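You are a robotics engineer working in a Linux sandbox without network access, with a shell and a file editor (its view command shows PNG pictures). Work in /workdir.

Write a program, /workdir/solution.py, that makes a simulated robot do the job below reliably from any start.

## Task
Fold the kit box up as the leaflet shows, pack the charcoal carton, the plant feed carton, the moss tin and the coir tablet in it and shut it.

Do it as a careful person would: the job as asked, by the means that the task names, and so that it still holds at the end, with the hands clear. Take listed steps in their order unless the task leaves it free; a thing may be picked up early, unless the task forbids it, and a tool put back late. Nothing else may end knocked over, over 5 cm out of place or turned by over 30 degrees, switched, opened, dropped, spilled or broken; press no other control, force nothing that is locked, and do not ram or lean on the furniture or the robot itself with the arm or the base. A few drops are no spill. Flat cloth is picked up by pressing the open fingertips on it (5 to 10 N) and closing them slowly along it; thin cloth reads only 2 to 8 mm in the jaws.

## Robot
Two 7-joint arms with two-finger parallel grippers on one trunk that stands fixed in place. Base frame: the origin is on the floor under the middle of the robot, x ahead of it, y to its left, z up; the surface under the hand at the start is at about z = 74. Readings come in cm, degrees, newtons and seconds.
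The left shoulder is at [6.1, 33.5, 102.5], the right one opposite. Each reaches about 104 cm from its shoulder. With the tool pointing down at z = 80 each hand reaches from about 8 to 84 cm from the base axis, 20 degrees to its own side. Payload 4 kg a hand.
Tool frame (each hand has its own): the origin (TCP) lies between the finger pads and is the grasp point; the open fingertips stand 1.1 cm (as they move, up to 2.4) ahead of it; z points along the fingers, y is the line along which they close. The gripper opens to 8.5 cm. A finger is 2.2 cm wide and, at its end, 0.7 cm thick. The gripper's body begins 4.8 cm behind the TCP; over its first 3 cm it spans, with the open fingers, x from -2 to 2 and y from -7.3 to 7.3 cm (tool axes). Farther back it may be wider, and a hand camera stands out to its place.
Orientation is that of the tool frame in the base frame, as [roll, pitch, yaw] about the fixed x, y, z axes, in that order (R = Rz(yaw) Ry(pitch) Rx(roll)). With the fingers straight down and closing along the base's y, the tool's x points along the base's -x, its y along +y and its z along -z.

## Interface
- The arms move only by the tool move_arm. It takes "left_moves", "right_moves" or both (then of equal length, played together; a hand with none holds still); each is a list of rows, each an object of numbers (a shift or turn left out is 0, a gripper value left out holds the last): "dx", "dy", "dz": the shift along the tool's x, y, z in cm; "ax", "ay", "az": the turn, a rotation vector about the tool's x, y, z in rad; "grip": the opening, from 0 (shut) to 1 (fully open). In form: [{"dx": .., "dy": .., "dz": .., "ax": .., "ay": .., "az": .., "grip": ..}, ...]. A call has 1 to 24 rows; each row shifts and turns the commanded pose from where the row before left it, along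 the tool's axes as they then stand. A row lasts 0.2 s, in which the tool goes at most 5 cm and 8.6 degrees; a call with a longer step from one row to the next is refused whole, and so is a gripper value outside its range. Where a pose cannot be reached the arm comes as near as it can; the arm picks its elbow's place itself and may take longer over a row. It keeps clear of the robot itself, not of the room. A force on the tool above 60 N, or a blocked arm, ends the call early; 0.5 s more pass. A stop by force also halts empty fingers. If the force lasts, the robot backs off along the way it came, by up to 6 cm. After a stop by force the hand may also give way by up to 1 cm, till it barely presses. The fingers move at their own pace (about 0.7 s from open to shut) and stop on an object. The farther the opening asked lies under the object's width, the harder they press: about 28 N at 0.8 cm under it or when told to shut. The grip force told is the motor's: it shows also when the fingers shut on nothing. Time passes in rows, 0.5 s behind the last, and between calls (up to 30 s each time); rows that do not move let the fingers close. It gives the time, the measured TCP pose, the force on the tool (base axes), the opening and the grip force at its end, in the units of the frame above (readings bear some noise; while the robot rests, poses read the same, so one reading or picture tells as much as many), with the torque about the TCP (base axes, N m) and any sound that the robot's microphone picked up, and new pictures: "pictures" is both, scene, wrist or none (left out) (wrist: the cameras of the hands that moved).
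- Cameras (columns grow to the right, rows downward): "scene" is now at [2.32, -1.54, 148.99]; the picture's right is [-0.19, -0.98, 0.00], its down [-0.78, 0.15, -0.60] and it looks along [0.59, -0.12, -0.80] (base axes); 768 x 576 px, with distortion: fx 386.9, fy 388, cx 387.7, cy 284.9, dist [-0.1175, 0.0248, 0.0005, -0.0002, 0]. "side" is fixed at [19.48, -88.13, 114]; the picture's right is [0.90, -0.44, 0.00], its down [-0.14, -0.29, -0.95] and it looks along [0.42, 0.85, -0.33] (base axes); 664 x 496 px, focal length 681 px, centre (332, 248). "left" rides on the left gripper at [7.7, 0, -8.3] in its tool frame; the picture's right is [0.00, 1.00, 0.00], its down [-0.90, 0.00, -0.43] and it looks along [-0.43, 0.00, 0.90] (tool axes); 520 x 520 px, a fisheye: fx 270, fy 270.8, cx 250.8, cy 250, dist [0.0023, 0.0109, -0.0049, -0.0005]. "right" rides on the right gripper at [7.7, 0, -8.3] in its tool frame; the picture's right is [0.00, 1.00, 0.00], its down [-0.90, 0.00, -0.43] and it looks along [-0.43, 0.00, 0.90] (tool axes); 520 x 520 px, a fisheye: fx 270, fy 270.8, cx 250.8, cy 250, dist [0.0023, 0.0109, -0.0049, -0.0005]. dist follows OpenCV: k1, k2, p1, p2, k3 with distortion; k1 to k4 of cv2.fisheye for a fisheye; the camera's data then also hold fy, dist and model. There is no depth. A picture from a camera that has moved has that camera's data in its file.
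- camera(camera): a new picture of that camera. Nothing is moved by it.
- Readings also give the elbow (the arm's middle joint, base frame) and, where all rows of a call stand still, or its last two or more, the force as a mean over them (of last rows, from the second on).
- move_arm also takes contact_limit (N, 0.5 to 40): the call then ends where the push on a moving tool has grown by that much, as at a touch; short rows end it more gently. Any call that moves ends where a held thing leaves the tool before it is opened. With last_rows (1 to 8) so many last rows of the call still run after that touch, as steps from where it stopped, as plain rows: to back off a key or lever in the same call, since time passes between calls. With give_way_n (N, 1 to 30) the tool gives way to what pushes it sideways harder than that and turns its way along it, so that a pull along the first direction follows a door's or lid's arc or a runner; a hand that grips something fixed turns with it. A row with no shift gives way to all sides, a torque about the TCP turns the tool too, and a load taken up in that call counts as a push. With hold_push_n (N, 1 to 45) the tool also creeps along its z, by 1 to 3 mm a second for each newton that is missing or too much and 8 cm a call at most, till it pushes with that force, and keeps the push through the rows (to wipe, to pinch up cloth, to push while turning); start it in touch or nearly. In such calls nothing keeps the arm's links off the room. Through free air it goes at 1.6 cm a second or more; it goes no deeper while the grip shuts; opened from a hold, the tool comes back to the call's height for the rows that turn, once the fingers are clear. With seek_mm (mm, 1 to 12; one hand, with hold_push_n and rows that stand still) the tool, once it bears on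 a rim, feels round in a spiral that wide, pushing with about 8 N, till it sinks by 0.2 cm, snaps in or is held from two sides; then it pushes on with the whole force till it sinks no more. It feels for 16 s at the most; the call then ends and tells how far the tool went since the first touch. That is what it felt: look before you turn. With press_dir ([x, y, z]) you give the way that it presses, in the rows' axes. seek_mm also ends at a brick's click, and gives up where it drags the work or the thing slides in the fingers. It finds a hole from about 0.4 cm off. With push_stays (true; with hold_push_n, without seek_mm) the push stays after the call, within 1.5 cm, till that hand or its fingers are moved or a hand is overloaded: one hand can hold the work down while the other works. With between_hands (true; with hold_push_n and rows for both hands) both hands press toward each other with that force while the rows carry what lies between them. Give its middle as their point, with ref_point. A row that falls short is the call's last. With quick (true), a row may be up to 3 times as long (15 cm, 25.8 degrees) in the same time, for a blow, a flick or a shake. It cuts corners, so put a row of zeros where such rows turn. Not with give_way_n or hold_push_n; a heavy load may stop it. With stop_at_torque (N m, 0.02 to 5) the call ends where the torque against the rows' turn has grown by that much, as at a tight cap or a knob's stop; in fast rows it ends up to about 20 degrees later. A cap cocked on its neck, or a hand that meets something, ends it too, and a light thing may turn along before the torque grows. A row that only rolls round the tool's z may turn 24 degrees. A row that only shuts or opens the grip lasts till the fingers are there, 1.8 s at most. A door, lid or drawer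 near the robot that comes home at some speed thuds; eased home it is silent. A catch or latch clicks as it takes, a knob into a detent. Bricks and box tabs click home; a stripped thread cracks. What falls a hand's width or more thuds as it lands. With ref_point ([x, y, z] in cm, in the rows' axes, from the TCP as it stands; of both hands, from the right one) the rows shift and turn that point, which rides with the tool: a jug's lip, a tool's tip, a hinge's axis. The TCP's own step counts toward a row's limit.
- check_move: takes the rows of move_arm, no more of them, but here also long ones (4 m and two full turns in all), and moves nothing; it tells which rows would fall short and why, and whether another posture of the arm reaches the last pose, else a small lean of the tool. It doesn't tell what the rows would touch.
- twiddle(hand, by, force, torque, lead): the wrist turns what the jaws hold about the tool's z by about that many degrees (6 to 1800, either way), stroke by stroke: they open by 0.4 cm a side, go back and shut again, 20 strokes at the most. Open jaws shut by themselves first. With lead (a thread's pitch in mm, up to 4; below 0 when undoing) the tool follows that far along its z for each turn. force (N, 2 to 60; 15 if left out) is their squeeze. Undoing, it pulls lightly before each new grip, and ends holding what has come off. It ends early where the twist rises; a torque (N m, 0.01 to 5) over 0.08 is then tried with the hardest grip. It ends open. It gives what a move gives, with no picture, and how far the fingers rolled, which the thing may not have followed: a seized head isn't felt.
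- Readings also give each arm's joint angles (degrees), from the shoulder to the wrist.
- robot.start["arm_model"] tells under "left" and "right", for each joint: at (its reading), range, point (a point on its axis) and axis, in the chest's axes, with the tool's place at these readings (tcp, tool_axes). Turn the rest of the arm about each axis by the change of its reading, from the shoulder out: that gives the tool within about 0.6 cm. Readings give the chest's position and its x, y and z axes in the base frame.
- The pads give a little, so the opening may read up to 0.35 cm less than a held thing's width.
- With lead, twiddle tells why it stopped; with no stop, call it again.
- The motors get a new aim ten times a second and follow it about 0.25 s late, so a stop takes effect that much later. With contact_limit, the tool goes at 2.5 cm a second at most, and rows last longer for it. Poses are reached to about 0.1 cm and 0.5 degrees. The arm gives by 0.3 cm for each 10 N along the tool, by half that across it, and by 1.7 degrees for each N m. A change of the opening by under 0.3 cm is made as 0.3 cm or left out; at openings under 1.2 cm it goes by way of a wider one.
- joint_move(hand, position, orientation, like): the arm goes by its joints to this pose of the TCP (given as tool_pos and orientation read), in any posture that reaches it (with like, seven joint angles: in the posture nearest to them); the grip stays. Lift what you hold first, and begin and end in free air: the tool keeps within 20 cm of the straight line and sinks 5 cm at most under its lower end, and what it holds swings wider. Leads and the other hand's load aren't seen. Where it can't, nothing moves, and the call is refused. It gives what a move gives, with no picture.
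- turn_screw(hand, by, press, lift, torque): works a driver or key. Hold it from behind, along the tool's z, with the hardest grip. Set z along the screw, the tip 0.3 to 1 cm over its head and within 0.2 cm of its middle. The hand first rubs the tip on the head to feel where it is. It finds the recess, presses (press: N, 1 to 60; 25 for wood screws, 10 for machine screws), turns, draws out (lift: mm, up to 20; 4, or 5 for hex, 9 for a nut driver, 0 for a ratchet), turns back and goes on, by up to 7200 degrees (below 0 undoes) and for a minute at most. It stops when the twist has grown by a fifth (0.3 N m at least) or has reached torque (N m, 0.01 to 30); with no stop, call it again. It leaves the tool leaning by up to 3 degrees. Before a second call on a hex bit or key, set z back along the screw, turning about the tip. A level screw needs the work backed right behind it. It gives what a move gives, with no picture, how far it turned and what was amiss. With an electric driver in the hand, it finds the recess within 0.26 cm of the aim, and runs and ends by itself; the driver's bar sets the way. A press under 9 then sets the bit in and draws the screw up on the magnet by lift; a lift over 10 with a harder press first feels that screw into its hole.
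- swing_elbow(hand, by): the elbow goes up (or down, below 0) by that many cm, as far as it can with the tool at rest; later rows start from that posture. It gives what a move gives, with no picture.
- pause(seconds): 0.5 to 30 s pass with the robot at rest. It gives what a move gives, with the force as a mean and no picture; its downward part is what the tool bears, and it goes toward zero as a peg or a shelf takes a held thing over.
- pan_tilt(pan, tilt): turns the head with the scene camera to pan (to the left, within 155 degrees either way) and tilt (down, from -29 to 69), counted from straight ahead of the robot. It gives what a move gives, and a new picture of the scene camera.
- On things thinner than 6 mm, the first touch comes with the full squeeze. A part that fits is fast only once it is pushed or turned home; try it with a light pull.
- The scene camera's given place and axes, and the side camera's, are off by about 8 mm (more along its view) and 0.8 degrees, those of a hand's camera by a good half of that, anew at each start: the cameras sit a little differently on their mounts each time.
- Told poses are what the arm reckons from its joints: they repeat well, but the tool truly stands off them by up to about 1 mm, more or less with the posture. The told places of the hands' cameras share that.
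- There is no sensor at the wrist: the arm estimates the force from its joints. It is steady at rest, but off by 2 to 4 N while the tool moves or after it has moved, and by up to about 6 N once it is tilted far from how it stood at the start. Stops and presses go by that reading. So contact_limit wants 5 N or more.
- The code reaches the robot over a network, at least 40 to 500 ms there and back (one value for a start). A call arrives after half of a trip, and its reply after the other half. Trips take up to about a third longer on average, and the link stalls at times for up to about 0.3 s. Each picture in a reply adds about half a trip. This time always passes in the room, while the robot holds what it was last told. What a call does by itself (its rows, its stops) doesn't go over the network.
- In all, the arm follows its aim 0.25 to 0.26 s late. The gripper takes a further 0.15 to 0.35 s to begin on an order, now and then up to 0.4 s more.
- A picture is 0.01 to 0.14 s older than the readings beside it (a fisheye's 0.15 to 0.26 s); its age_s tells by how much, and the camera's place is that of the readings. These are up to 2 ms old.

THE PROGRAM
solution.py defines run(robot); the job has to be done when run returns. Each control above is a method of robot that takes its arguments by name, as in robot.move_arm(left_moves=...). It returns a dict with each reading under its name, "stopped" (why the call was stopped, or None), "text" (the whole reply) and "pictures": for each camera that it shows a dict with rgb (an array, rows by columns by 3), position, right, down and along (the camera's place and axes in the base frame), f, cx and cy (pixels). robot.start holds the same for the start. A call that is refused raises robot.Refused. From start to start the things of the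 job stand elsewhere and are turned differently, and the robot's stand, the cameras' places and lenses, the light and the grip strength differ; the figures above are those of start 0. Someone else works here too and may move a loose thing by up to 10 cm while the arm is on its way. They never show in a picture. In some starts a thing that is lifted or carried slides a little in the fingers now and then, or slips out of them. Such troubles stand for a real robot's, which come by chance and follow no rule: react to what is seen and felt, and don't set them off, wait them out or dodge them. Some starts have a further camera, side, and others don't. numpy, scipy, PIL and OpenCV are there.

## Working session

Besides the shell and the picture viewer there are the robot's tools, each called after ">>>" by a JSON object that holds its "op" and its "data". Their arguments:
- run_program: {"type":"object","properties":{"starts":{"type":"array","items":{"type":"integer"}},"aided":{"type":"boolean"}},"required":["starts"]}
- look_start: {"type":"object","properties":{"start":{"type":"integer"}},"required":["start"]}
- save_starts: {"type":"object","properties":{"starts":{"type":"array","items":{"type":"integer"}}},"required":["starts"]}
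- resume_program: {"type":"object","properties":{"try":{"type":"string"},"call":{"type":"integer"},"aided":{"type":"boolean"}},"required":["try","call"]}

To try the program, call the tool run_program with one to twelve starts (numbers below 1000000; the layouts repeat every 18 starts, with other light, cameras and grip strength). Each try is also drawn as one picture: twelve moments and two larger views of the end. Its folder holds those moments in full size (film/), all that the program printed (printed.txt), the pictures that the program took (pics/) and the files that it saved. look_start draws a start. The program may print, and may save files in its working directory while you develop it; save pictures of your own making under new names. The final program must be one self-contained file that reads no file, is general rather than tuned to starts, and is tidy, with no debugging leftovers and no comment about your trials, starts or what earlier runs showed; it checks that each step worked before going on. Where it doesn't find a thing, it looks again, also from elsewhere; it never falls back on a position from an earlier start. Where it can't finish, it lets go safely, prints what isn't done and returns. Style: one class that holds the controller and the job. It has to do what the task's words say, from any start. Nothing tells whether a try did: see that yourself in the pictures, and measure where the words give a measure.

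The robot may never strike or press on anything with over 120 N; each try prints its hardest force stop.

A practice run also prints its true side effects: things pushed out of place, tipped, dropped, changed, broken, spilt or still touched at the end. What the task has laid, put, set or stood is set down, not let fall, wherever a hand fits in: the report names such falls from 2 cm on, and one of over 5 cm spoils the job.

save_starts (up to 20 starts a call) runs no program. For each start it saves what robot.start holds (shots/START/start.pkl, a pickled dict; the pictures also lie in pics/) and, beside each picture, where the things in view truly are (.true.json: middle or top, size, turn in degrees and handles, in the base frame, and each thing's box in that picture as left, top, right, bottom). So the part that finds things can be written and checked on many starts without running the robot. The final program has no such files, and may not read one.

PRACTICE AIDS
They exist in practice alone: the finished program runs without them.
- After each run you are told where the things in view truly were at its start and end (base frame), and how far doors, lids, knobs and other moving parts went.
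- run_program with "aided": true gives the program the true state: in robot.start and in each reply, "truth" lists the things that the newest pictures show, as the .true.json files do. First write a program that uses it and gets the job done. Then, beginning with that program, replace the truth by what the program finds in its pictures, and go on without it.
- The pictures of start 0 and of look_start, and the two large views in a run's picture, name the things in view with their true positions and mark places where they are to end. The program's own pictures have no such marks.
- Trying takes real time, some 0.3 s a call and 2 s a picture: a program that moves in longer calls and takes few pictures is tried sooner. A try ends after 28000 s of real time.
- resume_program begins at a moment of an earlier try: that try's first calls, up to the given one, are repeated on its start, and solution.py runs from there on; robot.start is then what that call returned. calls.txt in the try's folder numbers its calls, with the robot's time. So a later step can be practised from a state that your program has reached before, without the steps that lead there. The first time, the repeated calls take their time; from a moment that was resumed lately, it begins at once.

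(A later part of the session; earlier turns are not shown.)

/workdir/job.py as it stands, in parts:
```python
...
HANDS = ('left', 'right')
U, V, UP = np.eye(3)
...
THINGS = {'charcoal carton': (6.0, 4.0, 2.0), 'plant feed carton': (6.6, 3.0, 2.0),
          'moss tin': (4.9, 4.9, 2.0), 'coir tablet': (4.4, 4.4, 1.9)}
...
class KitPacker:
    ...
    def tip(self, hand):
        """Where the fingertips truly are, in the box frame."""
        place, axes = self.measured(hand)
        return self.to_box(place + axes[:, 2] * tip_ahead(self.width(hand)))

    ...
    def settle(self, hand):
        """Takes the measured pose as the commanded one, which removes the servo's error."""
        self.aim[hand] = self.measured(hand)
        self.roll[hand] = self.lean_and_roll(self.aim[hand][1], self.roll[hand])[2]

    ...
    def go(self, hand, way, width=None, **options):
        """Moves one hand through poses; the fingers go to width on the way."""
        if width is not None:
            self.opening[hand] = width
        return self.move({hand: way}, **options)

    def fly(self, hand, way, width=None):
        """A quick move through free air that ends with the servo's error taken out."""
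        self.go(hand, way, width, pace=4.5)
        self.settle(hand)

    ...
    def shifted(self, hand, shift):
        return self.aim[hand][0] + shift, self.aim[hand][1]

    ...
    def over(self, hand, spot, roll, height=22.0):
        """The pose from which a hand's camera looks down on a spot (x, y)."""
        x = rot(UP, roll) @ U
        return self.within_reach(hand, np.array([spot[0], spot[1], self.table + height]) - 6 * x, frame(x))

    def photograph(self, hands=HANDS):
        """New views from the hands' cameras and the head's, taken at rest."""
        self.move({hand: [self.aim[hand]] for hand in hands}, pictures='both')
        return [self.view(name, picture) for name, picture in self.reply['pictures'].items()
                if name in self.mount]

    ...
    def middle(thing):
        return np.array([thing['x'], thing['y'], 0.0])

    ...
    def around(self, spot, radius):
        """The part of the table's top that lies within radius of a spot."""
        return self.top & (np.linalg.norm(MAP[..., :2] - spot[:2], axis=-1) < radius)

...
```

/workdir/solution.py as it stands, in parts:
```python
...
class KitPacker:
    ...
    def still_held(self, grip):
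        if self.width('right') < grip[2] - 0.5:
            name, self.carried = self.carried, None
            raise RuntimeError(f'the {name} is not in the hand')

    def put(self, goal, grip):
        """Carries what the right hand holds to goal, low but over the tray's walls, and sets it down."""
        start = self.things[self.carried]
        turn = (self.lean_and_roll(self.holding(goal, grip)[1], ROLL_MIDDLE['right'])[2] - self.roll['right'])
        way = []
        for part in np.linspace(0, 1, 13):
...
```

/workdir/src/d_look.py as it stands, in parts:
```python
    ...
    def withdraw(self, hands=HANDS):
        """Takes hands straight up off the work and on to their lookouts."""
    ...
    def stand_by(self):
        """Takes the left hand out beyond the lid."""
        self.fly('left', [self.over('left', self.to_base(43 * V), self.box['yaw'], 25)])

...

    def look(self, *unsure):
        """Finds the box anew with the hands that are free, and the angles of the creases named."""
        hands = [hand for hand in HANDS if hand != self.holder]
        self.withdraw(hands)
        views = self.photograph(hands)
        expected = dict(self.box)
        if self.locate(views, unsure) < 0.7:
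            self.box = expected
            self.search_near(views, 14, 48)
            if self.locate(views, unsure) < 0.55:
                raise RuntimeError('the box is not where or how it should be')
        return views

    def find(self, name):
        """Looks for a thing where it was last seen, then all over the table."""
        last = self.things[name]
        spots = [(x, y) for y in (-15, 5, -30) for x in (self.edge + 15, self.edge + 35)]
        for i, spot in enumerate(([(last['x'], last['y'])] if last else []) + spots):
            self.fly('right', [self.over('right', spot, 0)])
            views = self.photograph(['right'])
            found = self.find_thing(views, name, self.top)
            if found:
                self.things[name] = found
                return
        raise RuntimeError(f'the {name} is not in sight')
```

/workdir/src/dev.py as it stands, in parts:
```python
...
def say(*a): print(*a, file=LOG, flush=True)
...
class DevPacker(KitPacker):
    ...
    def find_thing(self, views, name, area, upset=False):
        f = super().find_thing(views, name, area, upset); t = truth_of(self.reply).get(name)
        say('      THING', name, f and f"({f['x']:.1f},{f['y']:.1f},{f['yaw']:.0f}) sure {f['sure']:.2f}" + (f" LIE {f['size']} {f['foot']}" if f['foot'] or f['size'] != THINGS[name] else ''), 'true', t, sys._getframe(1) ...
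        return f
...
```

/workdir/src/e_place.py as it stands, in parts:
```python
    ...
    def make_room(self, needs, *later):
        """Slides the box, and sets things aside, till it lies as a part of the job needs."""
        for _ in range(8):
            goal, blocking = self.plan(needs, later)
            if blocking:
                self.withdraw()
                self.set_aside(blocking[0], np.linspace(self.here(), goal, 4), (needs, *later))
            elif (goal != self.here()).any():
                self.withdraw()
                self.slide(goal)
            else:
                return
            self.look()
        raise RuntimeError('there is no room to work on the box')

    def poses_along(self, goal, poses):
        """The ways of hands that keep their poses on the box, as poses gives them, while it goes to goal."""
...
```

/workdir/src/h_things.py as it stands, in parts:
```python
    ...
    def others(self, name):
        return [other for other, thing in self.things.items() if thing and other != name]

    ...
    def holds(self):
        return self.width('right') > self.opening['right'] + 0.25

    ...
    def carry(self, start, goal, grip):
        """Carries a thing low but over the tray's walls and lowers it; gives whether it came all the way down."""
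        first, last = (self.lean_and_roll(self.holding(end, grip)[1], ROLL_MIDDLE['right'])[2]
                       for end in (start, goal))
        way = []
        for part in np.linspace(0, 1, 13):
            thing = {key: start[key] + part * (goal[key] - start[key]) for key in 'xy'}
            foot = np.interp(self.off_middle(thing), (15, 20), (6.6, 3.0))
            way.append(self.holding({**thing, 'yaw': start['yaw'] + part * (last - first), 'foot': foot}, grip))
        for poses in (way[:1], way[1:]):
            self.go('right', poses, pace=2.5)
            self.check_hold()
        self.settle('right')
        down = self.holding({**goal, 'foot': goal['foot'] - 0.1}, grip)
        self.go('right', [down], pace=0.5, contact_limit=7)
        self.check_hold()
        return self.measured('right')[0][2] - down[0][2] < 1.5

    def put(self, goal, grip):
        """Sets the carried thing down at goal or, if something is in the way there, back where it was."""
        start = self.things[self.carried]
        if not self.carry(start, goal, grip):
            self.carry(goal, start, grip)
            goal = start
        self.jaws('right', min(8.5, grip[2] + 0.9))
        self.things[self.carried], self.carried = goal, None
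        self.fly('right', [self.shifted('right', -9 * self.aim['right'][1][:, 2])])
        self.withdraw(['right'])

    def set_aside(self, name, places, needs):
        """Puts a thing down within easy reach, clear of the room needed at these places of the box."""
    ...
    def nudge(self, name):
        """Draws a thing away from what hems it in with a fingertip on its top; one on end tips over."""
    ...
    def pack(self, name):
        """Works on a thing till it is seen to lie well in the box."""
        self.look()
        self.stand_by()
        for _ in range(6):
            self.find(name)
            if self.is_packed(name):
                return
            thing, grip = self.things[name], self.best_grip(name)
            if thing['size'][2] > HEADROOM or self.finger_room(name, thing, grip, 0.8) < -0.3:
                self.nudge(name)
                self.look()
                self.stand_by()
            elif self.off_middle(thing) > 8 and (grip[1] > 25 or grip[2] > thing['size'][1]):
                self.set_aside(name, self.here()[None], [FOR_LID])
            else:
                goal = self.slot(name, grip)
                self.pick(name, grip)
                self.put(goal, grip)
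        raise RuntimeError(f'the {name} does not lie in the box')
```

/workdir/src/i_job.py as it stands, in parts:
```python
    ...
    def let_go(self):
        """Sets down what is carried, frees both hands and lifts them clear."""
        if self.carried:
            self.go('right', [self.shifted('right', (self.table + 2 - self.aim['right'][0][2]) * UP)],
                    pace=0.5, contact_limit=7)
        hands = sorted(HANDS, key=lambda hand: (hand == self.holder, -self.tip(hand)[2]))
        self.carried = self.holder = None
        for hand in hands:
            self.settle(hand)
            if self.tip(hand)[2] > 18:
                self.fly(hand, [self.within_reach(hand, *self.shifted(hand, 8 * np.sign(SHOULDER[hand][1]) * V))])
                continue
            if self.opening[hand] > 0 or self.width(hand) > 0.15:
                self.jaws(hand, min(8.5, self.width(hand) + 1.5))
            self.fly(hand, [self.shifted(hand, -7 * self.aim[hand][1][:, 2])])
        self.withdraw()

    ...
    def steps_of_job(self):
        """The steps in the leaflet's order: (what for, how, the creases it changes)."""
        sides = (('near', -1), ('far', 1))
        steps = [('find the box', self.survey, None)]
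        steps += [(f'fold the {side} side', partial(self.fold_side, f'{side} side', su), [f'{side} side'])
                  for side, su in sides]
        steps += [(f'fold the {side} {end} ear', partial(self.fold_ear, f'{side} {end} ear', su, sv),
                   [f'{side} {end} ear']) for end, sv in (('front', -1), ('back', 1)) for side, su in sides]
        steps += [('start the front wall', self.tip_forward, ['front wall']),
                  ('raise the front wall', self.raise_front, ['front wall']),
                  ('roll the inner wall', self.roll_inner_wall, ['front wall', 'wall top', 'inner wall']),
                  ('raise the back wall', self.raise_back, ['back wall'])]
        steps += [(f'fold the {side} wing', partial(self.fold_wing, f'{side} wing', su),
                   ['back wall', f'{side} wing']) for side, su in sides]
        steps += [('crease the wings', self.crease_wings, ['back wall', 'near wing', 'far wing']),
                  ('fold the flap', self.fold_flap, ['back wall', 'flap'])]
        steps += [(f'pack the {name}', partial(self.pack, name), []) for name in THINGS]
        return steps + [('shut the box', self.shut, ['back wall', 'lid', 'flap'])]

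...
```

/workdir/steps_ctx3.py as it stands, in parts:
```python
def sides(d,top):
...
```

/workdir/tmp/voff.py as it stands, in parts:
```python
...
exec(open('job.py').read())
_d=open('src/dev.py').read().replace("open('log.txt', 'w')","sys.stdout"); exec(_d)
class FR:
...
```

```bash
cd /workdir && python3 - <<'EOF'
def sub(f,a,b,n=1):
    s=open(f).read(); assert s.count(a)>=1,(f,a); open(f,'w').write(s.replace(a,b) if n==0 else s.replace(a,b,n))
s=open('src/d_look.py').read()
s=s[:s.index('    def find(self, name):')]+'''    def glance(self, spot):
        self.fly('right', [self.over('right', spot, 0)])
        return self.photograph(['right'])

    def find(self, name):
        """Looks for a thing where it was last seen, then all over the table; in doubt, from two sides.

        The places of the other things in sight are brought up to date as well.
        """
        spots = [self.middle(self.things[name])] if self.things[name] else []
        for spot in spots + [np.array([self.edge + x, y, 0]) for y in (-15, 10, -35) for x in (15, 35)]:
            views = self.glance(spot)
            found = self.find_thing(views, name, self.around(spot, 18))
            if not found or found['sure'] < 0.75:
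                views += self.glance(spot - [4, 10, 0])
                found = self.find_thing(views, name, self.around(spot, 18), upset=True)
            if found:
                break
        else:
            raise RuntimeError(f'the {name} is not in sight')
        self.things[name] = found
        for other in self.others(name):
            seen = self.find_thing(views, other, self.around(self.middle(self.things[other]), 12))
            if seen and seen['sure'] > 0.75:
                self.things[other] = seen
'''
open('src/d_look.py','w').write(s)
sub('src/d_look.py','''    def look(self, *unsure):
        """Finds the box anew with the hands that are free, and the angles of the creases named."""
        hands = [hand for hand in HANDS if hand != self.holder]''','''    def look(self, *unsure, hands=HANDS):
        """Finds the box anew with the hands that are free, and the angles of the creases named."""
        hands = [hand for hand in hands if hand != self.holder]''')
sub('src/d_look.py','''                raise RuntimeError('the box is not where or how it should be')
        return views
''','''                raise RuntimeError('the box is not where or how it should be')
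''')
sub('src/h_things.py','''        self.look()
        self.stand_by()
        for _ in range(6):
            self.find(name)''','''        self.stand_by()
        for _ in range(6):
            self.look(hands=['right'])
            self.find(name)''')
sub('src/h_things.py','''                self.nudge(name)
                self.look()
                self.stand_by()
''','''                self.nudge(name)
''')
sub('src/h_things.py','''        self.fly('right', [self.shifted('right', -9 * self.aim['right'][1][:, 2])])
        self.withdraw(['right'])
''','''        self.fly('right', [self.shifted('right', -9 * self.aim['right'][1][:, 2])])
''')
sub('src/h_things.py','''        self.settle('right')
        self.withdraw(['right'])

    def slot''','''        self.settle('right')
        self.fly('right', [self.shifted('right', 9 * UP)])

    def slot''')
sub('src/e_place.py','''                self.withdraw()
                self.set_aside(''','''                self.withdraw()
                self.find(blocking[0])
                self.set_aside(''')
sub('src/i_job.py','''        if self.carried:
            self.go('right', [self.shifted('right', (self.table + 2 - self.aim['right'][0][2]) * UP)],
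                    pace=0.5, contact_limit=7)
        hands = sorted(HANDS, key=lambda hand: (hand == self.holder, -self.tip(hand)[2]))
        self.carried = self.holder = None
''','''        name, self.carried = self.carried, None
        if name:
            self.things[name].update(zip('xy', self.aim['right'][0]))
            if self.holds():
                self.go('right', [self.shifted('right', (0.5 - self.tip('right')[2]) * UP)], pace=0.5, contact_limit=7)
        hands = sorted(HANDS, key=lambda hand: (hand == self.holder, -self.tip(hand)[2]))
        self.holder = None
''')
sub('src/i_job.py','''        steps += [(f'pack the {name}', partial(self.pack, name), []) for name in THINGS]
''','''        steps += [(f'{verb} the {name}', partial(self.pack, name), []) for verb in ('pack', 'check') for name in THINGS]
''')
sub('src/dev.py',"""        say('      THING', name,""","""        if sys._getframe(1).f_locals.get('name') != name and sys._getframe(1).f_code.co_name == 'find' and (not f or not t or np.hypot(f['x'] - t[0], f['y'] - t[1]) < 0.5): return f
        say('      THING', name,""")
EOF
./build x0.py && cat lg lg3 && grep -h '=====' runs/031_start43/log.txt runs/031_start52/log.txt | cut -c1-60 | paste - - -
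```

```text
#!/bin/bash
# lg RUN_START 'section' [lines]
f=$(ls -d /workdir/runs/$1* | head -1)/log.txt
sed -n "/===== $2/,\$p" $f | sed -E 's/<run:[0-9]+//; s/ \| stops so far.*//; s/; the commanded pose is now the measured one//; s/\(the readings are from after the stop\)//; s/^(#[0-9]+ [0-9]+s) ([a-z_]+):([0-9]+)(<[a-z_]+:[0-9]+)?/\1 \2/' | cut -c1-${4:-200} | head -${3:-40}
#!/bin/bash
# lg3 RUN_START 'section' regex [lines]: one line per call with the truth appended
./lg $1 "$2" 400 170 | sed -n '1,/!!!!!/p' | awk '/^#/{if(p)print p; p=$0; next} /^      true/{p=p " | " substr($0,12); next} {if(p)print p; p=""; print} END{if(p)print p}' | sed -E 's/ j6=[0-9]+//g; s/ [0-9]+s / /; s/STOP stopped in row ([0-9]+) \(([lr])[a-z]+ hand\): (.{24})[^|]*/STOP\1\2 \3/' | grep -E "${3:-.}" | sed -E "s/ (${DROP:-xx})=-?[0-9]+//g" | head -${4:-30}
===== find the box call 0 t=0	===== fold the near side call 4 t=8	===== fold the far side call 24 t=56
===== fold the near front ear call 56 t=120	===== fold the far front ear call 120 t=235	===== fold the near back ear call 130 t=263
===== fold the far back ear call 148 t=303	===== raise the front wall call 158 t=329	===== roll the inner wall call 182 t=380
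===== raise the back wall call 230 t=470	===== fold the near wing call 264 t=542	===== fold the far wing call 276 t=571
===== crease the wings call 287 t=596	===== fold the flap call 317 t=663	===== pack the charcoal carton call 331 t=693
===== pack the plant feed carton call 380 t=767	===== pack the moss tin call 414 t=822	===== pack the coir tablet call 436 t=858
===== shut the box call 458 t=893	===== find the box call 0 t=0	===== fold the near side call 4 t=9
===== fold the far side call 63 t=152	===== fold the near front ear call 79 t=194	===== fold the far front ear call 125 t=294
===== fold the near back ear call 135 t=325	===== fold the far back ear call 153 t=369	===== raise the front wall call 163 t=398
===== roll the inner wall call 214 t=509	===== raise the back wall call 243 t=564	===== fold the near wing call 277 t=646
===== fold the far wing call 290 t=680	===== crease the wings call 302 t=709	===== fold the flap call 333 t=784
===== pack the charcoal carton call 347 t=816	===== let go call 486 t=1090	
```

>>> {"op": "run_program", "data": {"starts": [24,44,47,32,51,56,61,70], "aided": true}}

```text
start 24: the program ran to its end; ended at 929 s after 411 calls; force stops 0; side effects: none; picture: runs/032_start24/film.png
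truly, at the start (base frame, cm): kit box middle [48.1, 13.2, 74.1], turned 13.0 degrees; charcoal carton middle [66.8, -3.6, 75.0], turned 119.0 degrees; kit box inside top [48.0, 13.4, 74.3], turned 13.0 degrees; plant feed carton middle [63.9, -16.8, 75.0], turned -60.0 degrees; moss tin middle [42.4, -16.9, 75.0], turned -54.0 degrees; coir tablet middle [80.4, -14.5, 74.9], turned -86.0 degrees; kit box back wall middle [45.5, 24.1, 74.1], turned to -0.0 degrees (shut 90.0, open 0.0); kit box right back ear middle [55.9, 26.6, 74.1], turned to 0.0 degrees (shut 90.0, open 0.0); kit box right side middle [58.5, 15.7, 74.1], turned to -0.0 degrees (shut 90.0, open 0.0); kit box inner wall middle [52.0, -3.3, 74.1], turned to -0.0 degrees (shut 90.0, open 0.0); kit box left back ear middle [35.1, 21.6, 74.1], turned to 0.0 degrees (shut 90.0, open 0.0); kit box wall top middle [51.3, -0.5, 74.1], turned to -0.0 degrees (shut 90.0, open 0.0); kit box lid middle [43.0, 34.6, 74.1], turned to -0.0 degrees (shut 90.0, open 0.0); kit box left side middle [37.7, 10.7, 74.1], turned to -0.0 degrees (shut 90.0, open 0.0); kit box right lid wing middle [52.4, 37.1, 74.1], turned to 0.0 degrees (shut 90.0, open 0.0); kit box front wall middle [50.7, 2.3, 74.1], turned to -0.0 degrees (shut 90.0, open 0.0)
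truly, at the end (base frame, cm): kit box middle [51.4, 12.7, 74.1], turned 3.0 degrees; charcoal carton middle [48.2, 9.4, 75.3], turned 93.0 degrees; kit box inside top [51.3, 12.9, 74.3], turned 3.0 degrees; plant feed carton middle [55.1, 16.0, 75.3], turned -87.0 degrees; moss tin middle [48.3, 16.4, 75.3], turned -22.0 degrees; coir tablet middle [54.9, 9.1, 75.2], turned -24.0 degrees; kit box wall top middle [51.8, 4.3, 79.2], turned to 91.5 degrees (shut 90.0, open 0.0); kit box left front ear middle [46.6, 4.1, 76.7], turned to 89.6 degrees (shut 90.0, open 0.0); kit box lid flap middle [51.8, 5.2, 77.3], turned to 87.7 degrees (shut 90.0, open 0.0); kit box front wall middle [51.8, 4.0, 76.7], turned to 89.4 degrees (shut 90.0, open 0.0); kit box inner wall middle [51.8, 4.7, 76.7], turned to 87.7 degrees (shut 90.0, open 0.0); kit box left back ear middle [45.6, 20.7, 76.7], turned to 89.4 degrees (shut 90.0, open 0.0); kit box back wall middle [50.9, 21.4, 76.7], turned to 87.5 degrees (shut 90.0, open 0.0); kit box lid middle [51.3, 13.4, 79.3], turned to 91.9 degrees (shut 90.0, open 0.0); kit box right front ear middle [57.1, 4.7, 76.7], turned to 89.6 degrees (shut 90.0, open 0.0); kit box left lid wing middle [43.7, 12.6, 77.3], turned to 90.1 degrees (shut 90.0, open 0.0)
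truly, parts that move: kit box back wall turns from 90 (shut) to 0 (open) degrees: -0 at the start, -0.6 to 90.5 on the way, 87.5 at the end; kit box right back ear turns from 90 (shut) to 0 (open) degrees: 0 at the start, -44.4 to 144.5 on the way, 89.4 at the end; kit box right side turns from 90 (shut) to 0 (open) degrees: -0 at the start, -0 to 151 on the way, 89.4 at the end; kit box inner wall turns from 90 (shut) to 0 (open) degrees: -0 at the start, -0 to 99.1 on the way, 87.7 at the end; kit box left back ear turns from 90 (shut) to 0 (open) degrees: 0 at the start, -43.2 to 142.6 on the way, 89.4 at the end; kit box wall top turns from 90 (shut) to 0 (open) degrees: -0 at the start, -0 to 97.5 on the way, 91.5 at the end; kit box lid turns from 90 (shut) to 0 (open) degrees: -0 at the start, -1.7 to 91.9 on the way, 91.9 at the end; kit box left side turns from 90 (shut) to 0 (open) degrees: -0 at the start, -0 to 150.6 on the way, 89.3 at the end
crease the wings: a wing did not stay square
The box is folded, packed and shut.

start 44: the program ran to its end; ended at 779 s after 382 calls; force stops 0; side effects: none; picture: runs/032_start44/film.png
truly, at the start (base frame, cm): kit box middle [57.3, 3.0, 74.1], turned -24.0 degrees; charcoal carton middle [66.0, -18.9, 75.0], turned -90.0 degrees; kit box inside top [57.4, 3.2, 74.3], turned -24.0 degrees; plant feed carton middle [74.2, -13.3, 75.0], turned -171.0 degrees; moss tin middle [73.0, -24.6, 75.0], turned -87.0 degrees; coir tablet middle [78.1, 0.6, 74.9], turned 73.0 degrees; kit box inner wall middle [50.4, -12.5, 74.1], turned to -0.0 degrees (shut 90.0, open 0.0); kit box left back ear middle [52.1, 17.6, 74.1], turned to 0.0 degrees (shut 90.0, open 0.0); kit box wall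 top middle [51.5, -9.9, 74.1], turned to -0.0 degrees (shut 90.0, open 0.0); kit box left side middle [47.5, 7.4, 74.1], turned to -0.0 degrees (shut 90.0, open 0.0); kit box back wall middle [61.9, 13.3, 74.1], turned to -0.0 degrees (shut 90.0, open 0.0); kit box front wall middle [52.7, -7.2, 74.1], turned to -0.0 degrees (shut 90.0, open 0.0); kit box right front ear middle [62.5, -11.6, 74.1], turned to -0.0 degrees (shut 90.0, open 0.0); kit box left lid wing middle [57.5, 27.3, 74.1], turned to 0.0 degrees (shut 90.0, open 0.0); kit box lid middle [66.3, 23.0, 74.1], turned to 0.0 degrees (shut 90.0, open 0.0); kit box left front ear middle [42.9, -2.9, 74.1], turned to -0.0 degrees (shut 90.0, open 0.0)
truly, at the end (base frame, cm): kit box middle [57.3, 7.9, 74.1], turned 0.0 degrees; charcoal carton middle [53.9, 4.7, 75.3], turned -90.0 degrees; kit box inside top [57.3, 8.1, 74.3], turned 0.0 degrees; plant feed carton middle [61.2, 11.0, 75.3], turned -91.0 degrees; moss tin middle [54.4, 11.9, 75.3], turned -57.0 degrees; coir tablet middle [60.8, 4.1, 75.2], turned 101.0 degrees; kit box wall top middle [57.2, -0.5, 79.3], turned to 89.3 degrees (shut 90.0, open 0.0); kit box left front ear middle [52.0, -0.4, 76.7], turned to 89.6 degrees (shut 90.0, open 0.0); kit box lid flap middle [57.2, 0.4, 77.3], turned to 87.8 degrees (shut 90.0, open 0.0); kit box front wall middle [57.2, -0.8, 76.7], turned to 89.4 degrees (shut 90.0, open 0.0); kit box left back ear middle [52.0, 16.3, 76.7], turned to 89.4 degrees (shut 90.0, open 0.0); kit box inner wall middle [57.2, -0.1, 76.7], turned to 89.9 degrees (shut 90.0, open 0.0); kit box back wall middle [57.3, 16.7, 76.7], turned to 87.5 degrees (shut 90.0, open 0.0); kit box lid middle [57.3, 8.6, 79.3],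 turned to 91.8 degrees (shut 90.0, open 0.0); kit box right front ear middle [62.5, -0.5, 76.7], turned to 89.6 degrees (shut 90.0, open 0.0); kit box left lid wing middle [49.6, 8.3, 77.4], turned to 90.1 degrees (shut 90.0, open 0.0)
truly, parts that move: kit box inner wall turns from 90 (shut) to 0 (open) degrees: -0 at the start, -0 to 108.7 on the way, 89.9 at the end; kit box left back ear turns from 90 (shut) to 0 (open) degrees: 0 at the start, -34.1 to 145.5 on the way, 89.4 at the end; kit box wall top turns from 90 (shut) to 0 (open) degrees: -0 at the start, -0 to 97.4 on the way, 89.3 at the end; kit box left side turns from 90 (shut) to 0 (open) degrees: -0 at the start, -0 to 148.3 on the way, 89.3 at the end; kit box back wall turns from 90 (shut) to 0 (open) degrees: -0 at the start, -0.3 to 90.6 on the way, 87.5 at the end; kit box front wall turns from 90 (shut) to 0 (open) degrees: -0 at the start, -0 to 90.6 on the way, 89.4 at the end; kit box right front ear turns from 90 (shut) to 0 (open) degrees: -0 at the start, -68.4 to 144.7 on the way, 89.6 at the end; kit box left lid wing turns from 90 (shut) to 0 (open) degrees: 0 at the start, -0.5 to 154 on the way, 90.1 at the end
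The box is folded, packed and shut.

start 47: the program ran to its end; ended at 797 s after 387 calls; force stops 0; side effects: none; picture: runs/032_start47/film.png
truly, at the start (base frame, cm): kit box middle [50.9, 7.3, 74.1], turned -28.0 degrees; charcoal carton middle [47.6, -20.0, 75.0], turned -13.0 degrees; kit box inside top [51.0, 7.4, 74.3], turned -28.0 degrees; plant feed carton middle [62.6, -26.7, 75.0], turned -90.0 degrees; moss tin middle [49.8, -27.7, 75.0], turned 14.0 degrees; coir tablet middle [66.6, -15.8, 74.9], turned 121.0 degrees; kit box left side middle [41.5, 12.3, 74.1], turned to -0.0 degrees (shut 90.0, open 0.0); kit box left back ear middle [46.7, 22.2, 74.1], turned to 0.0 degrees (shut 90.0, open 0.0); kit box left front ear middle [36.2, 2.4, 74.1], turned to -0.0 degrees (shut 90.0, open 0.0); kit box back wall middle [56.2, 17.2, 74.1], turned to -0.0 degrees (shut 90.0, open 0.0); kit box front wall middle [45.6, -2.6, 74.1], turned to -0.0 degrees (shut 90.0, open 0.0); kit box wall top middle [44.3, -5.2, 74.1], turned to -0.0 degrees (shut 90.0, open 0.0); kit box right side middle [60.4, 2.3, 74.1], turned to -0.0 degrees (shut 90.0, open 0.0); kit box inner wall middle [42.9, -7.7, 74.1], turned to -0.0 degrees (shut 90.0, open 0.0); kit box left lid wing middle [52.8, 31.5, 74.1], turned to 0.0 degrees (shut 90.0, open 0.0); kit box right back ear middle [65.6, 12.1, 74.1], turned to 0.0 degrees (shut 90.0, open 0.0)
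truly, at the end (base frame, cm): kit box middle [52.1, 5.4, 74.1], turned 0.0 degrees; charcoal carton middle [48.8, 2.2, 75.3], turned 91.0 degrees; kit box inside top [52.1, 5.6, 74.3], turned 0.0 degrees; plant feed carton middle [56.1, 8.5, 75.3], turned -90.0 degrees; moss tin middle [49.2, 9.3, 75.3], turned 44.0 degrees; coir tablet middle [55.4, 1.7, 75.2], turned 152.0 degrees; kit box wall top middle [52.2, -2.9, 79.3], turned to 89.7 degrees (shut 90.0, open 0.0); kit box left front ear middle [46.9, -3.0, 76.7], turned to 89.6 degrees (shut 90.0, open 0.0); kit box lid flap middle [52.2, -2.1, 77.7], turned to 88.7 degrees (shut 90.0, open 0.0); kit box front wall middle [52.2, -3.3, 76.7], turned to 89.4 degrees (shut 90.0, open 0.0); kit box inner wall middle [52.2, -2.6, 76.7], turned to 89.5 degrees (shut 90.0, open 0.0); kit box left back ear middle [46.7, 13.7, 76.7], turned to 89.4 degrees (shut 90.0, open 0.0); kit box lid middle [52.1, 6.1, 79.5], turned to 90.6 degrees (shut 90.0, open 0.0); kit box back wall middle [52.0, 14.2, 76.7], turned to 87.4 degrees (shut 90.0, open 0.0); kit box left lid wing middle [44.5, 5.7, 77.6], turned to 93.1 degrees (shut 90.0, open 0.0); kit box right front ear middle [57.4, -2.9, 76.7], turned to 89.6 degrees (shut 90.0, open 0.0)
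truly, parts that move: kit box left side turns from 90 (shut) to 0 (open) degrees: -0 at the start, -0 to 151.6 on the way, 89.1 at the end; kit box left back ear turns from 90 (shut) to 0 (open) degrees: 0 at the start, -47.1 to 142.7 on the way, 89.4 at the end; kit box left front ear turns from 90 (shut) to 0 (open) degrees: -0 at the start, -47.1 to 142.3 on the way, 89.6 at the end; kit box back wall turns from 90 (shut) to 0 (open) degrees: -0 at the start, -0.3 to 90.5 on the way, 87.4 at the end; kit box front wall turns from 90 (shut) to 0 (open) degrees: -0 at the start, -0 to 91 on the way, 89.4 at the end; kit box wall top turns from 90 (shut) to 0 (open) degrees: -0 at the start, -0 to 97.2 on the way, 89.7 at the end; kit box right side turns from 90 (shut) to 0 (open) degrees: -0 at the start, -0 to 151.1 on the way, 89.2 at the end; kit box inner wall turns from 90 (shut) to 0 (open) degrees: -0 at the start, -0 to 107.3 on the way, 89.5 at the end
The box is folded, packed and shut.

start 32: the program ran to its end; ended at 789 s after 349 calls; force stops 0; side effects: none; picture: runs/032_start32/film.png
truly, at the start (base frame, cm): kit box middle [63.3, 7.8, 74.1], turned -1.0 degrees; charcoal carton middle [62.1, -23.7, 75.0], turned -157.0 degrees; kit box inside top [63.3, 7.9, 74.3], turned -1.0 degrees; plant feed carton middle [45.8, -29.0, 75.0], turned -140.0 degrees; moss tin middle [40.9, -16.2, 75.0], turned -166.0 degrees; coir tablet middle [70.8, -20.8, 74.9], turned 39.0 degrees; kit box left side middle [52.6, 8.0, 74.1], turned to -0.0 degrees (shut 90.0, open 0.0); kit box left back ear middle [52.8, 19.2, 74.1], turned to 0.0 degrees (shut 90.0, open 0.0); kit box back wall middle [63.5, 19.0, 74.1], turned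 to -0.0 degrees (shut 90.0, open 0.0); kit box left front ear middle [52.3, -3.3, 74.1], turned to -0.0 degrees (shut 90.0, open 0.0); kit box front wall middle [63.0, -3.5, 74.1], turned to -0.0 degrees (shut 90.0, open 0.0); kit box wall top middle [63.0, -6.4, 74.1], turned to -0.0 degrees (shut 90.0, open 0.0); kit box left lid wing middle [54.1, 30.2, 74.1], turned to 0.0 degrees (shut 90.0, open 0.0); kit box right side middle [74.0, 7.5, 74.1], turned to -0.0 degrees (shut 90.0, open 0.0); kit box lid middle [63.8, 29.7, 74.1], turned to 0.0 degrees (shut 90.0, open 0.0); kit box inner wall middle [62.9, -9.2, 74.1], turned to -0.0 degrees (shut 90.0, open 0.0)
truly, at the end (base frame, cm): kit box middle [57.2, 8.9, 74.1], turned 0.0 degrees; charcoal carton middle [62.1, -23.7, 75.0], turned -157.0 degrees; kit box inside top [57.2, 9.1, 74.3], turned 0.0 degrees; plant feed carton middle [45.8, -29.0, 75.0], turned -140.0 degrees; moss tin middle [40.9, -16.2, 75.0], turned -166.0 degrees; coir tablet middle [70.8, -20.8, 74.9], turned 39.0 degrees; kit box inner wall middle [57.3, -0.7, 79.8], turned to 73.7 degrees (shut 90.0, open 0.0); kit box wall top middle [57.3, -3.0, 78.5], turned to 30.5 degrees (shut 90.0, open 0.0); kit box left front ear middle [51.9, 0.3, 76.8], turned to 85.1 degrees (shut 90.0, open 0.0); kit box left back ear middle [51.8, 17.5, 76.8], turned to 84.0 degrees (shut 90.0, open 0.0); kit box front wall middle [57.3, -1.3, 76.2], turned to 51.2 degrees (shut 90.0, open 0.0); kit box right front ear middle [62.6, 0.4, 76.8], turned to 85.5 degrees (shut 90.0, open 0.0); kit box back wall middle [57.2, 20.2, 74.2], turned to 0.0 degrees (shut 90.0, open 0.0); kit box left lid wing middle [47.4, 31.1, 74.2], turned to 0.0 degrees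 (shut 90.0, open 0.0); kit box right back ear middle [62.6, 17.6, 76.8], turned to 83.4 degrees (shut 90.0, open 0.0); kit box lid middle [57.1, 30.9, 74.2], turned to -0.0 degrees (shut 90.0, open 0.0)
truly, parts that move: kit box left side turns from 90 (shut) to 0 (open) degrees: -0 at the start, -0 to 147.5 on the way, 87.3 at the end; kit box left back ear turns from 90 (shut) to 0 (open) degrees: 0 at the start, -30.5 to 144.1 on the way, 84 at the end; kit box back wall turns from 90 (shut) to 0 (open) degrees: -0 at the start, -0.1 to 0.2 on the way, 0 at the end; kit box left front ear turns from 90 (shut) to 0 (open) degrees: -0 at the start, -30.5 to 142.9 on the way, 85.1 at the end; kit box front wall turns from 90 (shut) to 0 (open) degrees: -0 at the start, -0 to 91.2 on the way, 51.2 at the end; kit box wall top turns from 90 (shut) to 0 (open) degrees: -0 at the start, -0 to 65.2 on the way, 30.5 at the end; kit box left lid wing turns from 90 (shut) to 0 (open) degrees: 0 at the start, 0 to 0.1 on the way, 0 at the end; kit box right side turns from 90 (shut) to 0 (open) degrees: -0 at the start, -0 to 148.1 on the way, 87.8 at the end
roll the inner wall: the inner wall jams on the ears
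roll the inner wall: the front wall did not stay folded
roll the inner wall: the front wall did not stay folded
roll the inner wall: the front wall did not stay folded
roll the inner wall: the front wall did not stay folded
roll the inner wall: the front wall did not stay folded
Not done: roll the inner wall; raise the back wall; fold the near wing; fold the far wing; crease the wings; fold the flap; pack the charcoal carton; pack the plant feed carton; pack the moss tin; pack the coir tablet; check the charcoal carton; check the plant feed carton; check the moss tin; check the coir tablet; shut the box

start 51: the program ran to its end; ended at 753 s after 367 calls; force stops 0; side effects: none; picture: runs/032_start51/film.png
truly, at the start (base frame, cm): kit box middle [50.7, 19.9, 74.1], turned 41.0 degrees; charcoal carton middle [65.9, -18.5, 75.0], turned -12.0 degrees; kit box inside top [50.6, 20.1, 74.3], turned 41.0 degrees; plant feed carton middle [64.8, -2.3, 75.0], turned 97.0 degrees; moss tin middle [51.9, -6.1, 75.0], turned 68.0 degrees; coir tablet middle [43.9, -12.7, 74.9], turned 28.0 degrees; kit box back wall middle [43.3, 28.4, 74.1], turned to -0.0 degrees (shut 90.0, open 0.0); kit box right side middle [58.8, 27.0, 74.1], turned to -0.0 degrees (shut 90.0, open 0.0); kit box left side middle [42.6, 12.9, 74.1], turned to 0.0 degrees (shut 90.0, open 0.0); kit box right back ear middle [51.4, 35.4, 74.1], turned to 0.0 degrees (shut 90.0, open 0.0); kit box left back ear middle [35.3, 21.3, 74.1], turned to 0.0 degrees (shut 90.0, open 0.0); kit box front wall middle [58.1, 11.5, 74.1], turned to -0.0 degrees (shut 90.0, open 0.0); kit box wall top middle [60.0, 9.3, 74.1], turned to -0.0 degrees (shut 90.0, open 0.0); kit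 box right front ear middle [66.2, 18.5, 74.1], turned to -0.0 degrees (shut 90.0, open 0.0); kit box left front ear middle [50.0, 4.4, 74.1], turned to -0.0 degrees (shut 90.0, open 0.0); kit box lid middle [36.3, 36.5, 74.1], turned to -0.0 degrees (shut 90.0, open 0.0)
truly, at the end (base frame, cm): kit box middle [47.3, 22.0, 74.1], turned 4.0 degrees; charcoal carton middle [65.9, -18.5, 75.0], turned -12.0 degrees; kit box inside top [47.2, 22.2, 74.3], turned 4.0 degrees; plant feed carton middle [64.8, -2.3, 75.0], turned 97.0 degrees; moss tin middle [51.9, -6.1, 75.0], turned 68.0 degrees; coir tablet middle [43.9, -12.7, 74.9], turned 28.0 degrees; kit box inner wall middle [48.0, 12.4, 79.7], turned to 76.1 degrees (shut 90.0, open 0.0); kit box wall top middle [48.2, 10.1, 78.4], turned to 30.9 degrees (shut 90.0, open 0.0); kit box left front ear middle [42.6, 13.1, 76.8], turned to 85.4 degrees (shut 90.0, open 0.0); kit box left back ear middle [41.2, 30.1, 76.8], turned to 85.5 degrees (shut 90.0, open 0.0); kit box front wall middle [48.1, 11.8, 76.1], turned to 50.5 degrees (shut 90.0, open 0.0); kit box right front ear middle [53.2, 14.0, 76.8], turned to 86.2 degrees (shut 90.0, open 0.0); kit box back wall middle [46.4, 33.2, 74.2], turned to 0.0 degrees (shut 90.0, open 0.0); kit box left lid wing middle [35.9, 43.5, 74.2], turned to 0.0 degrees (shut 90.0, open 0.0); kit box right back ear middle [51.9, 31.0, 76.8], turned to 84.4 degrees (shut 90.0, open 0.0); kit box lid middle [45.5, 43.9, 74.2], turned to -0.0 degrees (shut 90.0, open 0.0)
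truly, parts that move: kit box back wall turns from 90 (shut) to 0 (open) degrees: -0 at the start, -0.1 to 0.3 on the way, 0 at the end; kit box right side turns from 90 (shut) to 0 (open) degrees: -0 at the start, -0 to 150.9 on the way, 88.8 at the end; kit box left side turns from 90 (shut) to 0 (open) degrees: 0 at the start, 0 to 149.6 on the way, 87.8 at the end; kit box right back ear turns from 90 (shut) to 0 (open) degrees: 0 at the start, -43.9 to 144.6 on the way, 84.4 at the end; kit box left back ear turns from 90 (shut) to 0 (open) degrees: 0 at the start, -39.4 to 146.3 on the way, 85.5 at the end; kit box front wall turns from 90 (shut) to 0 (open) degrees: -0 at the start, -0 to 91.4 on the way, 50.5 at the end; kit box wall top turns from 90 (shut) to 0 (open) degrees: -0 at the start, -0 to 59.1 on the way, 30.9 at the end; kit box right front ear turns from 90 (shut) to 0 (open) degrees: -0 at the start, -43.9 to 146 on the way, 86.2 at the end
roll the inner wall: the front wall did not stay folded
roll the inner wall: the front wall did not stay folded
roll the inner wall: the front wall did not stay folded
roll the inner wall: the front wall did not stay folded
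roll the inner wall: the front wall did not stay folded
roll the inner wall: the front wall did not stay folded
Not done: roll the inner wall; raise the back wall; fold the near wing; fold the far wing; crease the wings; fold the flap; pack the charcoal carton; pack the plant feed carton; pack the moss tin; pack the coir tablet; check the charcoal carton; check the plant feed carton; check the moss tin; check the coir tablet; shut the box

start 56: the program ran to its end; ended at 871 s after 430 calls; force stops 0; side effects: none; picture: runs/032_start56/film.png
truly, at the start (base frame, cm): kit box middle [55.2, 28.4, 74.1], turned -7.0 degrees; charcoal carton middle [43.1, -11.0, 75.0], turned -93.0 degrees; kit box inside top [55.3, 28.6, 74.3], turned -7.0 degrees; plant feed carton middle [76.6, -5.6, 75.0], turned 37.0 degrees; moss tin middle [47.8, -1.7, 75.0], turned -15.0 degrees; coir tablet middle [57.8, 2.1, 74.9], turned 116.0 degrees; kit box left side middle [44.6, 29.8, 74.1], turned to -0.0 degrees (shut 90.0, open 0.0); kit box left front ear middle [43.2, 18.6, 74.1], turned to -0.0 degrees (shut 90.0, open 0.0); kit box front wall middle [53.8, 17.3, 74.1], turned to -0.0 degrees (shut 90.0, open 0.0); kit box wall top middle [53.5, 14.4, 74.1], turned to -0.0 degrees (shut 90.0, open 0.0); kit box left back ear middle [46.0, 40.8, 74.1], turned to 0.0 degrees (shut 90.0, open 0.0); kit box inner wall middle [53.1, 11.6, 74.1], turned to -0.0 degrees (shut 90.0, open 0.0); kit box back wall middle [56.7, 39.6, 74.1], turned to -0.0 degrees (shut 90.0, open 0.0); kit box right side middle [65.9, 27.1, 74.1], turned to -0.0 degrees (shut 90.0, open 0.0); kit box right front ear middle [64.5, 15.9, 74.1], turned to -0.0 degrees (shut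 90.0, open 0.0); kit box right back ear middle [67.3, 38.2, 74.1], turned to 0.0 degrees (shut 90.0, open 0.0)
truly, at the end (base frame, cm): kit box middle [48.6, 14.9, 74.1], turned 0.0 degrees; charcoal carton middle [45.1, 11.6, 75.3], turned -89.0 degrees; kit box inside top [48.6, 15.0, 74.3], turned 0.0 degrees; plant feed carton middle [52.4, 17.9, 75.3], turned 90.0 degrees; moss tin middle [45.6, 18.7, 75.3], turned 14.0 degrees; coir tablet middle [51.9, 11.1, 75.2], turned 147.0 degrees; kit box wall top middle [48.6, 6.5, 79.2], turned to 92.4 degrees (shut 90.0, open 0.0); kit box left front ear middle [43.4, 6.5, 76.7], turned to 89.6 degrees (shut 90.0, open 0.0); kit box lid flap middle [48.6, 7.3, 77.1], turned to 87.1 degrees (shut 90.0, open 0.0); kit box front wall middle [48.6, 6.2, 76.7], turned to 89.5 degrees (shut 90.0, open 0.0); kit box left back ear middle [43.3, 23.2, 76.7], turned to 89.4 degrees (shut 90.0, open 0.0); kit box inner wall middle [48.6, 6.9, 76.7], turned to 86.8 degrees (shut 90.0, open 0.0); kit box back wall middle [48.6, 23.6, 76.7], turned to 87.5 degrees (shut 90.0, open 0.0); kit box right front ear middle [53.9, 6.5, 76.7], turned to 89.6 degrees (shut 90.0, open 0.0); kit box lid middle [48.6, 15.6, 79.2], turned to 92.5 degrees (shut 90.0, open 0.0); kit box left lid wing middle [41.0, 15.2, 77.3], turned to 92.5 degrees (shut 90.0, open 0.0)
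truly, parts that move: kit box left side turns from 90 (shut) to 0 (open) degrees: -0 at the start, -0 to 152.3 on the way, 89.8 at the end; kit box left front ear turns from 90 (shut) to 0 (open) degrees: -0 at the start, -49.8 to 145.3 on the way, 89.6 at the end; kit box front wall turns from 90 (shut) to 0 (open) degrees: -0 at the start, -0 to 90.6 on the way, 89.5 at the end; kit box wall top turns from 90 (shut) to 0 (open) degrees: -0 at the start, -0 to 97.8 on the way, 92.4 at the end; kit box left back ear turns from 90 (shut) to 0 (open) degrees: 0 at the start, -49.8 to 145.2 on the way, 89.4 at the end; kit box inner wall turns from 90 (shut) to 0 (open) degrees: -0 at the start, -0 to 109.3 on the way, 86.8 at the end; kit box back wall turns from 90 (shut) to 0 (open) degrees: -0 at the start, -0 to 90.5 on the way, 87.5 at the end; kit box right side turns from 90 (shut) to 0 (open) degrees: -0 at the start, -0 to 158.5 on the way, 89.6 at the end
The box is folded, packed and shut.

start 61: the program ran to its end; ended at 922 s after 404 calls; force stops 0; side effects: none; picture: runs/032_start61/film.png
truly, at the start (base frame, cm): kit box middle [55.5, 25.0, 74.1], turned 0.0 degrees; charcoal carton middle [44.6, -13.7, 75.0], turned -70.0 degrees; kit box inside top [55.5, 25.2, 74.3], turned 0.0 degrees; plant feed carton middle [56.6, -2.4, 75.0], turned 177.0 degrees; moss tin middle [45.8, -1.8, 75.0], turned 27.0 degrees; coir tablet middle [65.0, -5.0, 74.9], turned 113.0 degrees; kit box left side middle [44.8, 25.1, 74.1], turned to -0.0 degrees (shut 90.0, open 0.0); kit box left back ear middle [44.9, 36.2, 74.1], turned to 0.0 degrees (shut 90.0, open 0.0); kit box back wall middle [55.6, 36.2, 74.1], turned to -0.0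 degrees (shut 90.0, open 0.0); kit box left front ear middle [44.7, 13.8, 74.1], turned to -0.0 degrees (shut 90.0, open 0.0); kit box front wall middle [55.4, 13.8, 74.1], turned to -0.0 degrees (shut 90.0, open 0.0); kit box wall top middle [55.4, 10.9, 74.1], turned to -0.0 degrees (shut 90.0, open 0.0); kit box right side middle [66.2, 24.9, 74.1], turned to -0.0 degrees (shut 90.0, open 0.0); kit box left lid wing middle [46.0, 47.3, 74.1], turned to 0.0 degrees (shut 90.0, open 0.0); kit box inner wall middle [55.4, 8.0, 74.1], turned to -0.0 degrees (shut 90.0, open 0.0); kit box right back ear middle [66.3, 36.1, 74.1], turned to 0.0 degrees (shut 90.0, open 0.0)
truly, at the end (base frame, cm): kit box middle [49.4, 20.8, 74.1], turned 1.0 degrees; charcoal carton middle [44.6, -13.7, 75.0], turned -70.0 degrees; kit box inside top [49.4, 21.0, 74.3], turned 1.0 degrees; plant feed carton middle [57.0, -9.0, 75.0], turned -120.0 degrees; moss tin middle [64.0, -15.1, 75.0], turned 31.0 degrees; coir tablet middle [65.0, -5.0, 74.9], turned 113.0 degrees; kit box inner wall middle [49.5, 11.2, 79.8], turned to 74.4 degrees (shut 90.0, open 0.0); kit box wall top middle [49.6, 8.9, 78.5], turned to 31.9 degrees (shut 90.0, open 0.0); kit box left front ear middle [44.2, 12.2, 76.8], turned to 85.5 degrees (shut 90.0, open 0.0); kit box left back ear middle [43.9, 29.3, 76.8], turned to 84.8 degrees (shut 90.0, open 0.0); kit box front wall middle [49.6, 10.6, 76.2], turned to 51.1 degrees (shut 90.0, open 0.0); kit box right front ear middle [54.9, 12.4, 76.8], turned to 85.3 degrees (shut 90.0, open 0.0); kit box back wall middle [49.2, 32.1, 74.2], turned to 0.0 degrees (shut 90.0, open 0.0); kit box left lid wing middle [39.4, 43.0, 74.2], turned to 0.0 degrees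 (shut 90.0, open 0.0); kit box right back ear middle [54.7, 29.5, 76.8], turned to 84.7 degrees (shut 90.0, open 0.0); kit box lid middle [49.1, 42.8, 74.2], turned to -0.0 degrees (shut 90.0, open 0.0)
truly, parts that move: kit box left side turns from 90 (shut) to 0 (open) degrees: -0 at the start, -0 to 148.1 on the way, 87.7 at the end; kit box left back ear turns from 90 (shut) to 0 (open) degrees: 0 at the start, -33.4 to 145.1 on the way, 84.8 at the end; kit box back wall turns from 90 (shut) to 0 (open) degrees: -0 at the start, -2.1 to 0.2 on the way, 0 at the end; kit box left front ear turns from 90 (shut) to 0 (open) degrees: -0 at the start, -33.5 to 143.1 on the way, 85.5 at the end; kit box front wall turns from 90 (shut) to 0 (open) degrees: -0 at the start, -0 to 91.5 on the way, 51.1 at the end; kit box wall top turns from 90 (shut) to 0 (open) degrees: -0 at the start, -0 to 58.9 on the way, 31.9 at the end; kit box right side turns from 90 (shut) to 0 (open) degrees: -0 at the start, -0 to 147.5 on the way, 87.5 at the end; kit box left lid wing turns from 90 (shut) to 0 (open) degrees: 0 at the start, 0 to 0 on the way, 0 at the end
roll the inner wall: the front wall did not stay folded
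roll the inner wall: the front wall did not stay folded
roll the inner wall: the front wall did not stay folded
roll the inner wall: the front wall did not stay folded
roll the inner wall: the front wall did not stay folded
roll the inner wall: the front wall did not stay folded
Not done: roll the inner wall; raise the back wall; fold the near wing; fold the far wing; crease the wings; fold the flap; pack the charcoal carton; pack the plant feed carton; pack the moss tin; pack the coir tablet; check the charcoal carton; check the plant feed carton; check the moss tin; check the coir tablet; shut the box

start 70: the program ran to its end; ended at 1053 s after 437 calls; force stops 0; side effects: none; picture: runs/032_start70/film.png
truly, at the start (base frame, cm): kit box middle [55.4, 25.1, 74.1], turned 39.0 degrees; charcoal carton middle [64.8, -8.3, 75.0], turned 76.0 degrees; kit box inside top [55.3, 25.2, 74.3], turned 39.0 degrees; plant feed carton middle [62.1, -1.1, 75.0], turned 170.0 degrees; moss tin middle [49.9, -12.1, 75.0], turned -48.0 degrees; coir tablet middle [44.2, 7.4, 74.9], turned -162.0 degrees; kit box left side middle [47.0, 18.4, 74.1], turned to 0.0 degrees (shut 90.0, open 0.0); kit box left back ear middle [40.0, 27.2, 74.1], turned to 0.0 degrees (shut 90.0, open 0.0); kit box back wall middle [48.4, 33.9, 74.1], turned to -0.0 degrees (shut 90.0, open 0.0); kit box left front ear middle [54.0, 9.6, 74.1], turned to -0.0 degrees (shut 90.0, open 0.0); kit box front wall middle [62.4, 16.3, 74.1], turned to -0.0 degrees (shut 90.0, open 0.0); kit box right side middle [63.7, 31.8, 74.1], turned to -0.0 degrees (shut 90.0, open 0.0); kit box wall top middle [64.2, 14.1, 74.1], turned to -0.0 degrees (shut 90.0, open 0.0);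 kit box right back ear middle [56.7, 40.5, 74.1], turned to 0.0 degrees (shut 90.0, open 0.0); kit box left lid wing middle [33.9, 36.4, 74.1], turned to 0.0 degrees (shut 90.0, open 0.0); kit box inner wall middle [66.0, 11.9, 74.1], turned to -0.0 degrees (shut 90.0, open 0.0)
truly, at the end (base frame, cm): kit box middle [48.4, 14.7, 74.1], turned -1.0 degrees; charcoal carton middle [45.0, 11.6, 75.3], turned 89.0 degrees; kit box inside top [48.4, 14.9, 74.3], turned -1.0 degrees; plant feed carton middle [52.5, 17.6, 75.3], turned -91.0 degrees; moss tin middle [45.6, 18.6, 75.3], turned -19.0 degrees; coir tablet middle [51.5, 10.8, 75.2], turned -134.0 degrees; kit box wall top middle [48.2, 6.3, 79.3], turned to 88.5 degrees (shut 90.0, open 0.0); kit box left front ear middle [43.0, 6.5, 76.7], turned to 89.6 degrees (shut 90.0, open 0.0); kit box lid flap middle [48.2, 7.2, 77.1], turned to 87.2 degrees (shut 90.0, open 0.0); kit box front wall middle [48.2, 6.0, 76.7], turned to 89.4 degrees (shut 90.0, open 0.0); kit box left back ear middle [43.3, 23.2, 76.7], turned to 89.4 degrees (shut 90.0, open 0.0); kit box inner wall middle [48.2, 6.7, 76.8], turned to 90.7 degrees (shut 90.0, open 0.0); kit box back wall middle [48.6, 23.5, 76.7], turned to 87.5 degrees (shut 90.0, open 0.0); kit box right front ear middle [53.5, 6.2, 76.7], turned to 89.6 degrees (shut 90.0, open 0.0); kit box lid middle [48.4, 15.4, 79.2], turned to 92.5 degrees (shut 90.0, open 0.0); kit box left lid wing middle [40.8, 15.3, 77.3], turned to 93.3 degrees (shut 90.0, open 0.0)
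truly, parts that move: kit box left side turns from 90 (shut) to 0 (open) degrees: 0 at the start, 0 to 150.7 on the way, 89.2 at the end; kit box left back ear turns from 90 (shut) to 0 (open) degrees: 0 at the start, -44 to 143 on the way, 89.4 at the end; kit box back wall turns from 90 (shut) to 0 (open) degrees: -0 at the start, -0 to 90.5 on the way, 87.5 at the end; kit box left front ear turns from 90 (shut) to 0 (open) degrees: -0 at the start, -44 to 143.3 on the way, 89.6 at the end; kit box front wall turns from 90 (shut) to 0 (open) degrees: -0 at the start, -0 to 90.7 on the way, 89.4 at the end; kit box right side turns from 90 (shut) to 0 (open) degrees: -0 at the start, -0 to 147.9 on the way, 89.3 at the end; kit box wall top turns from 90 (shut) to 0 (open) degrees: -0 at the start, -0 to 97.9 on the way, 88.5 at the end; kit box right back ear turns from 90 (shut) to 0 (open) degrees: 0 at the start, -32.1 to 143.7 on the way, 89.5 at the end
crease the wings: a wing did not stay square
The box is folded, packed and shut.
```

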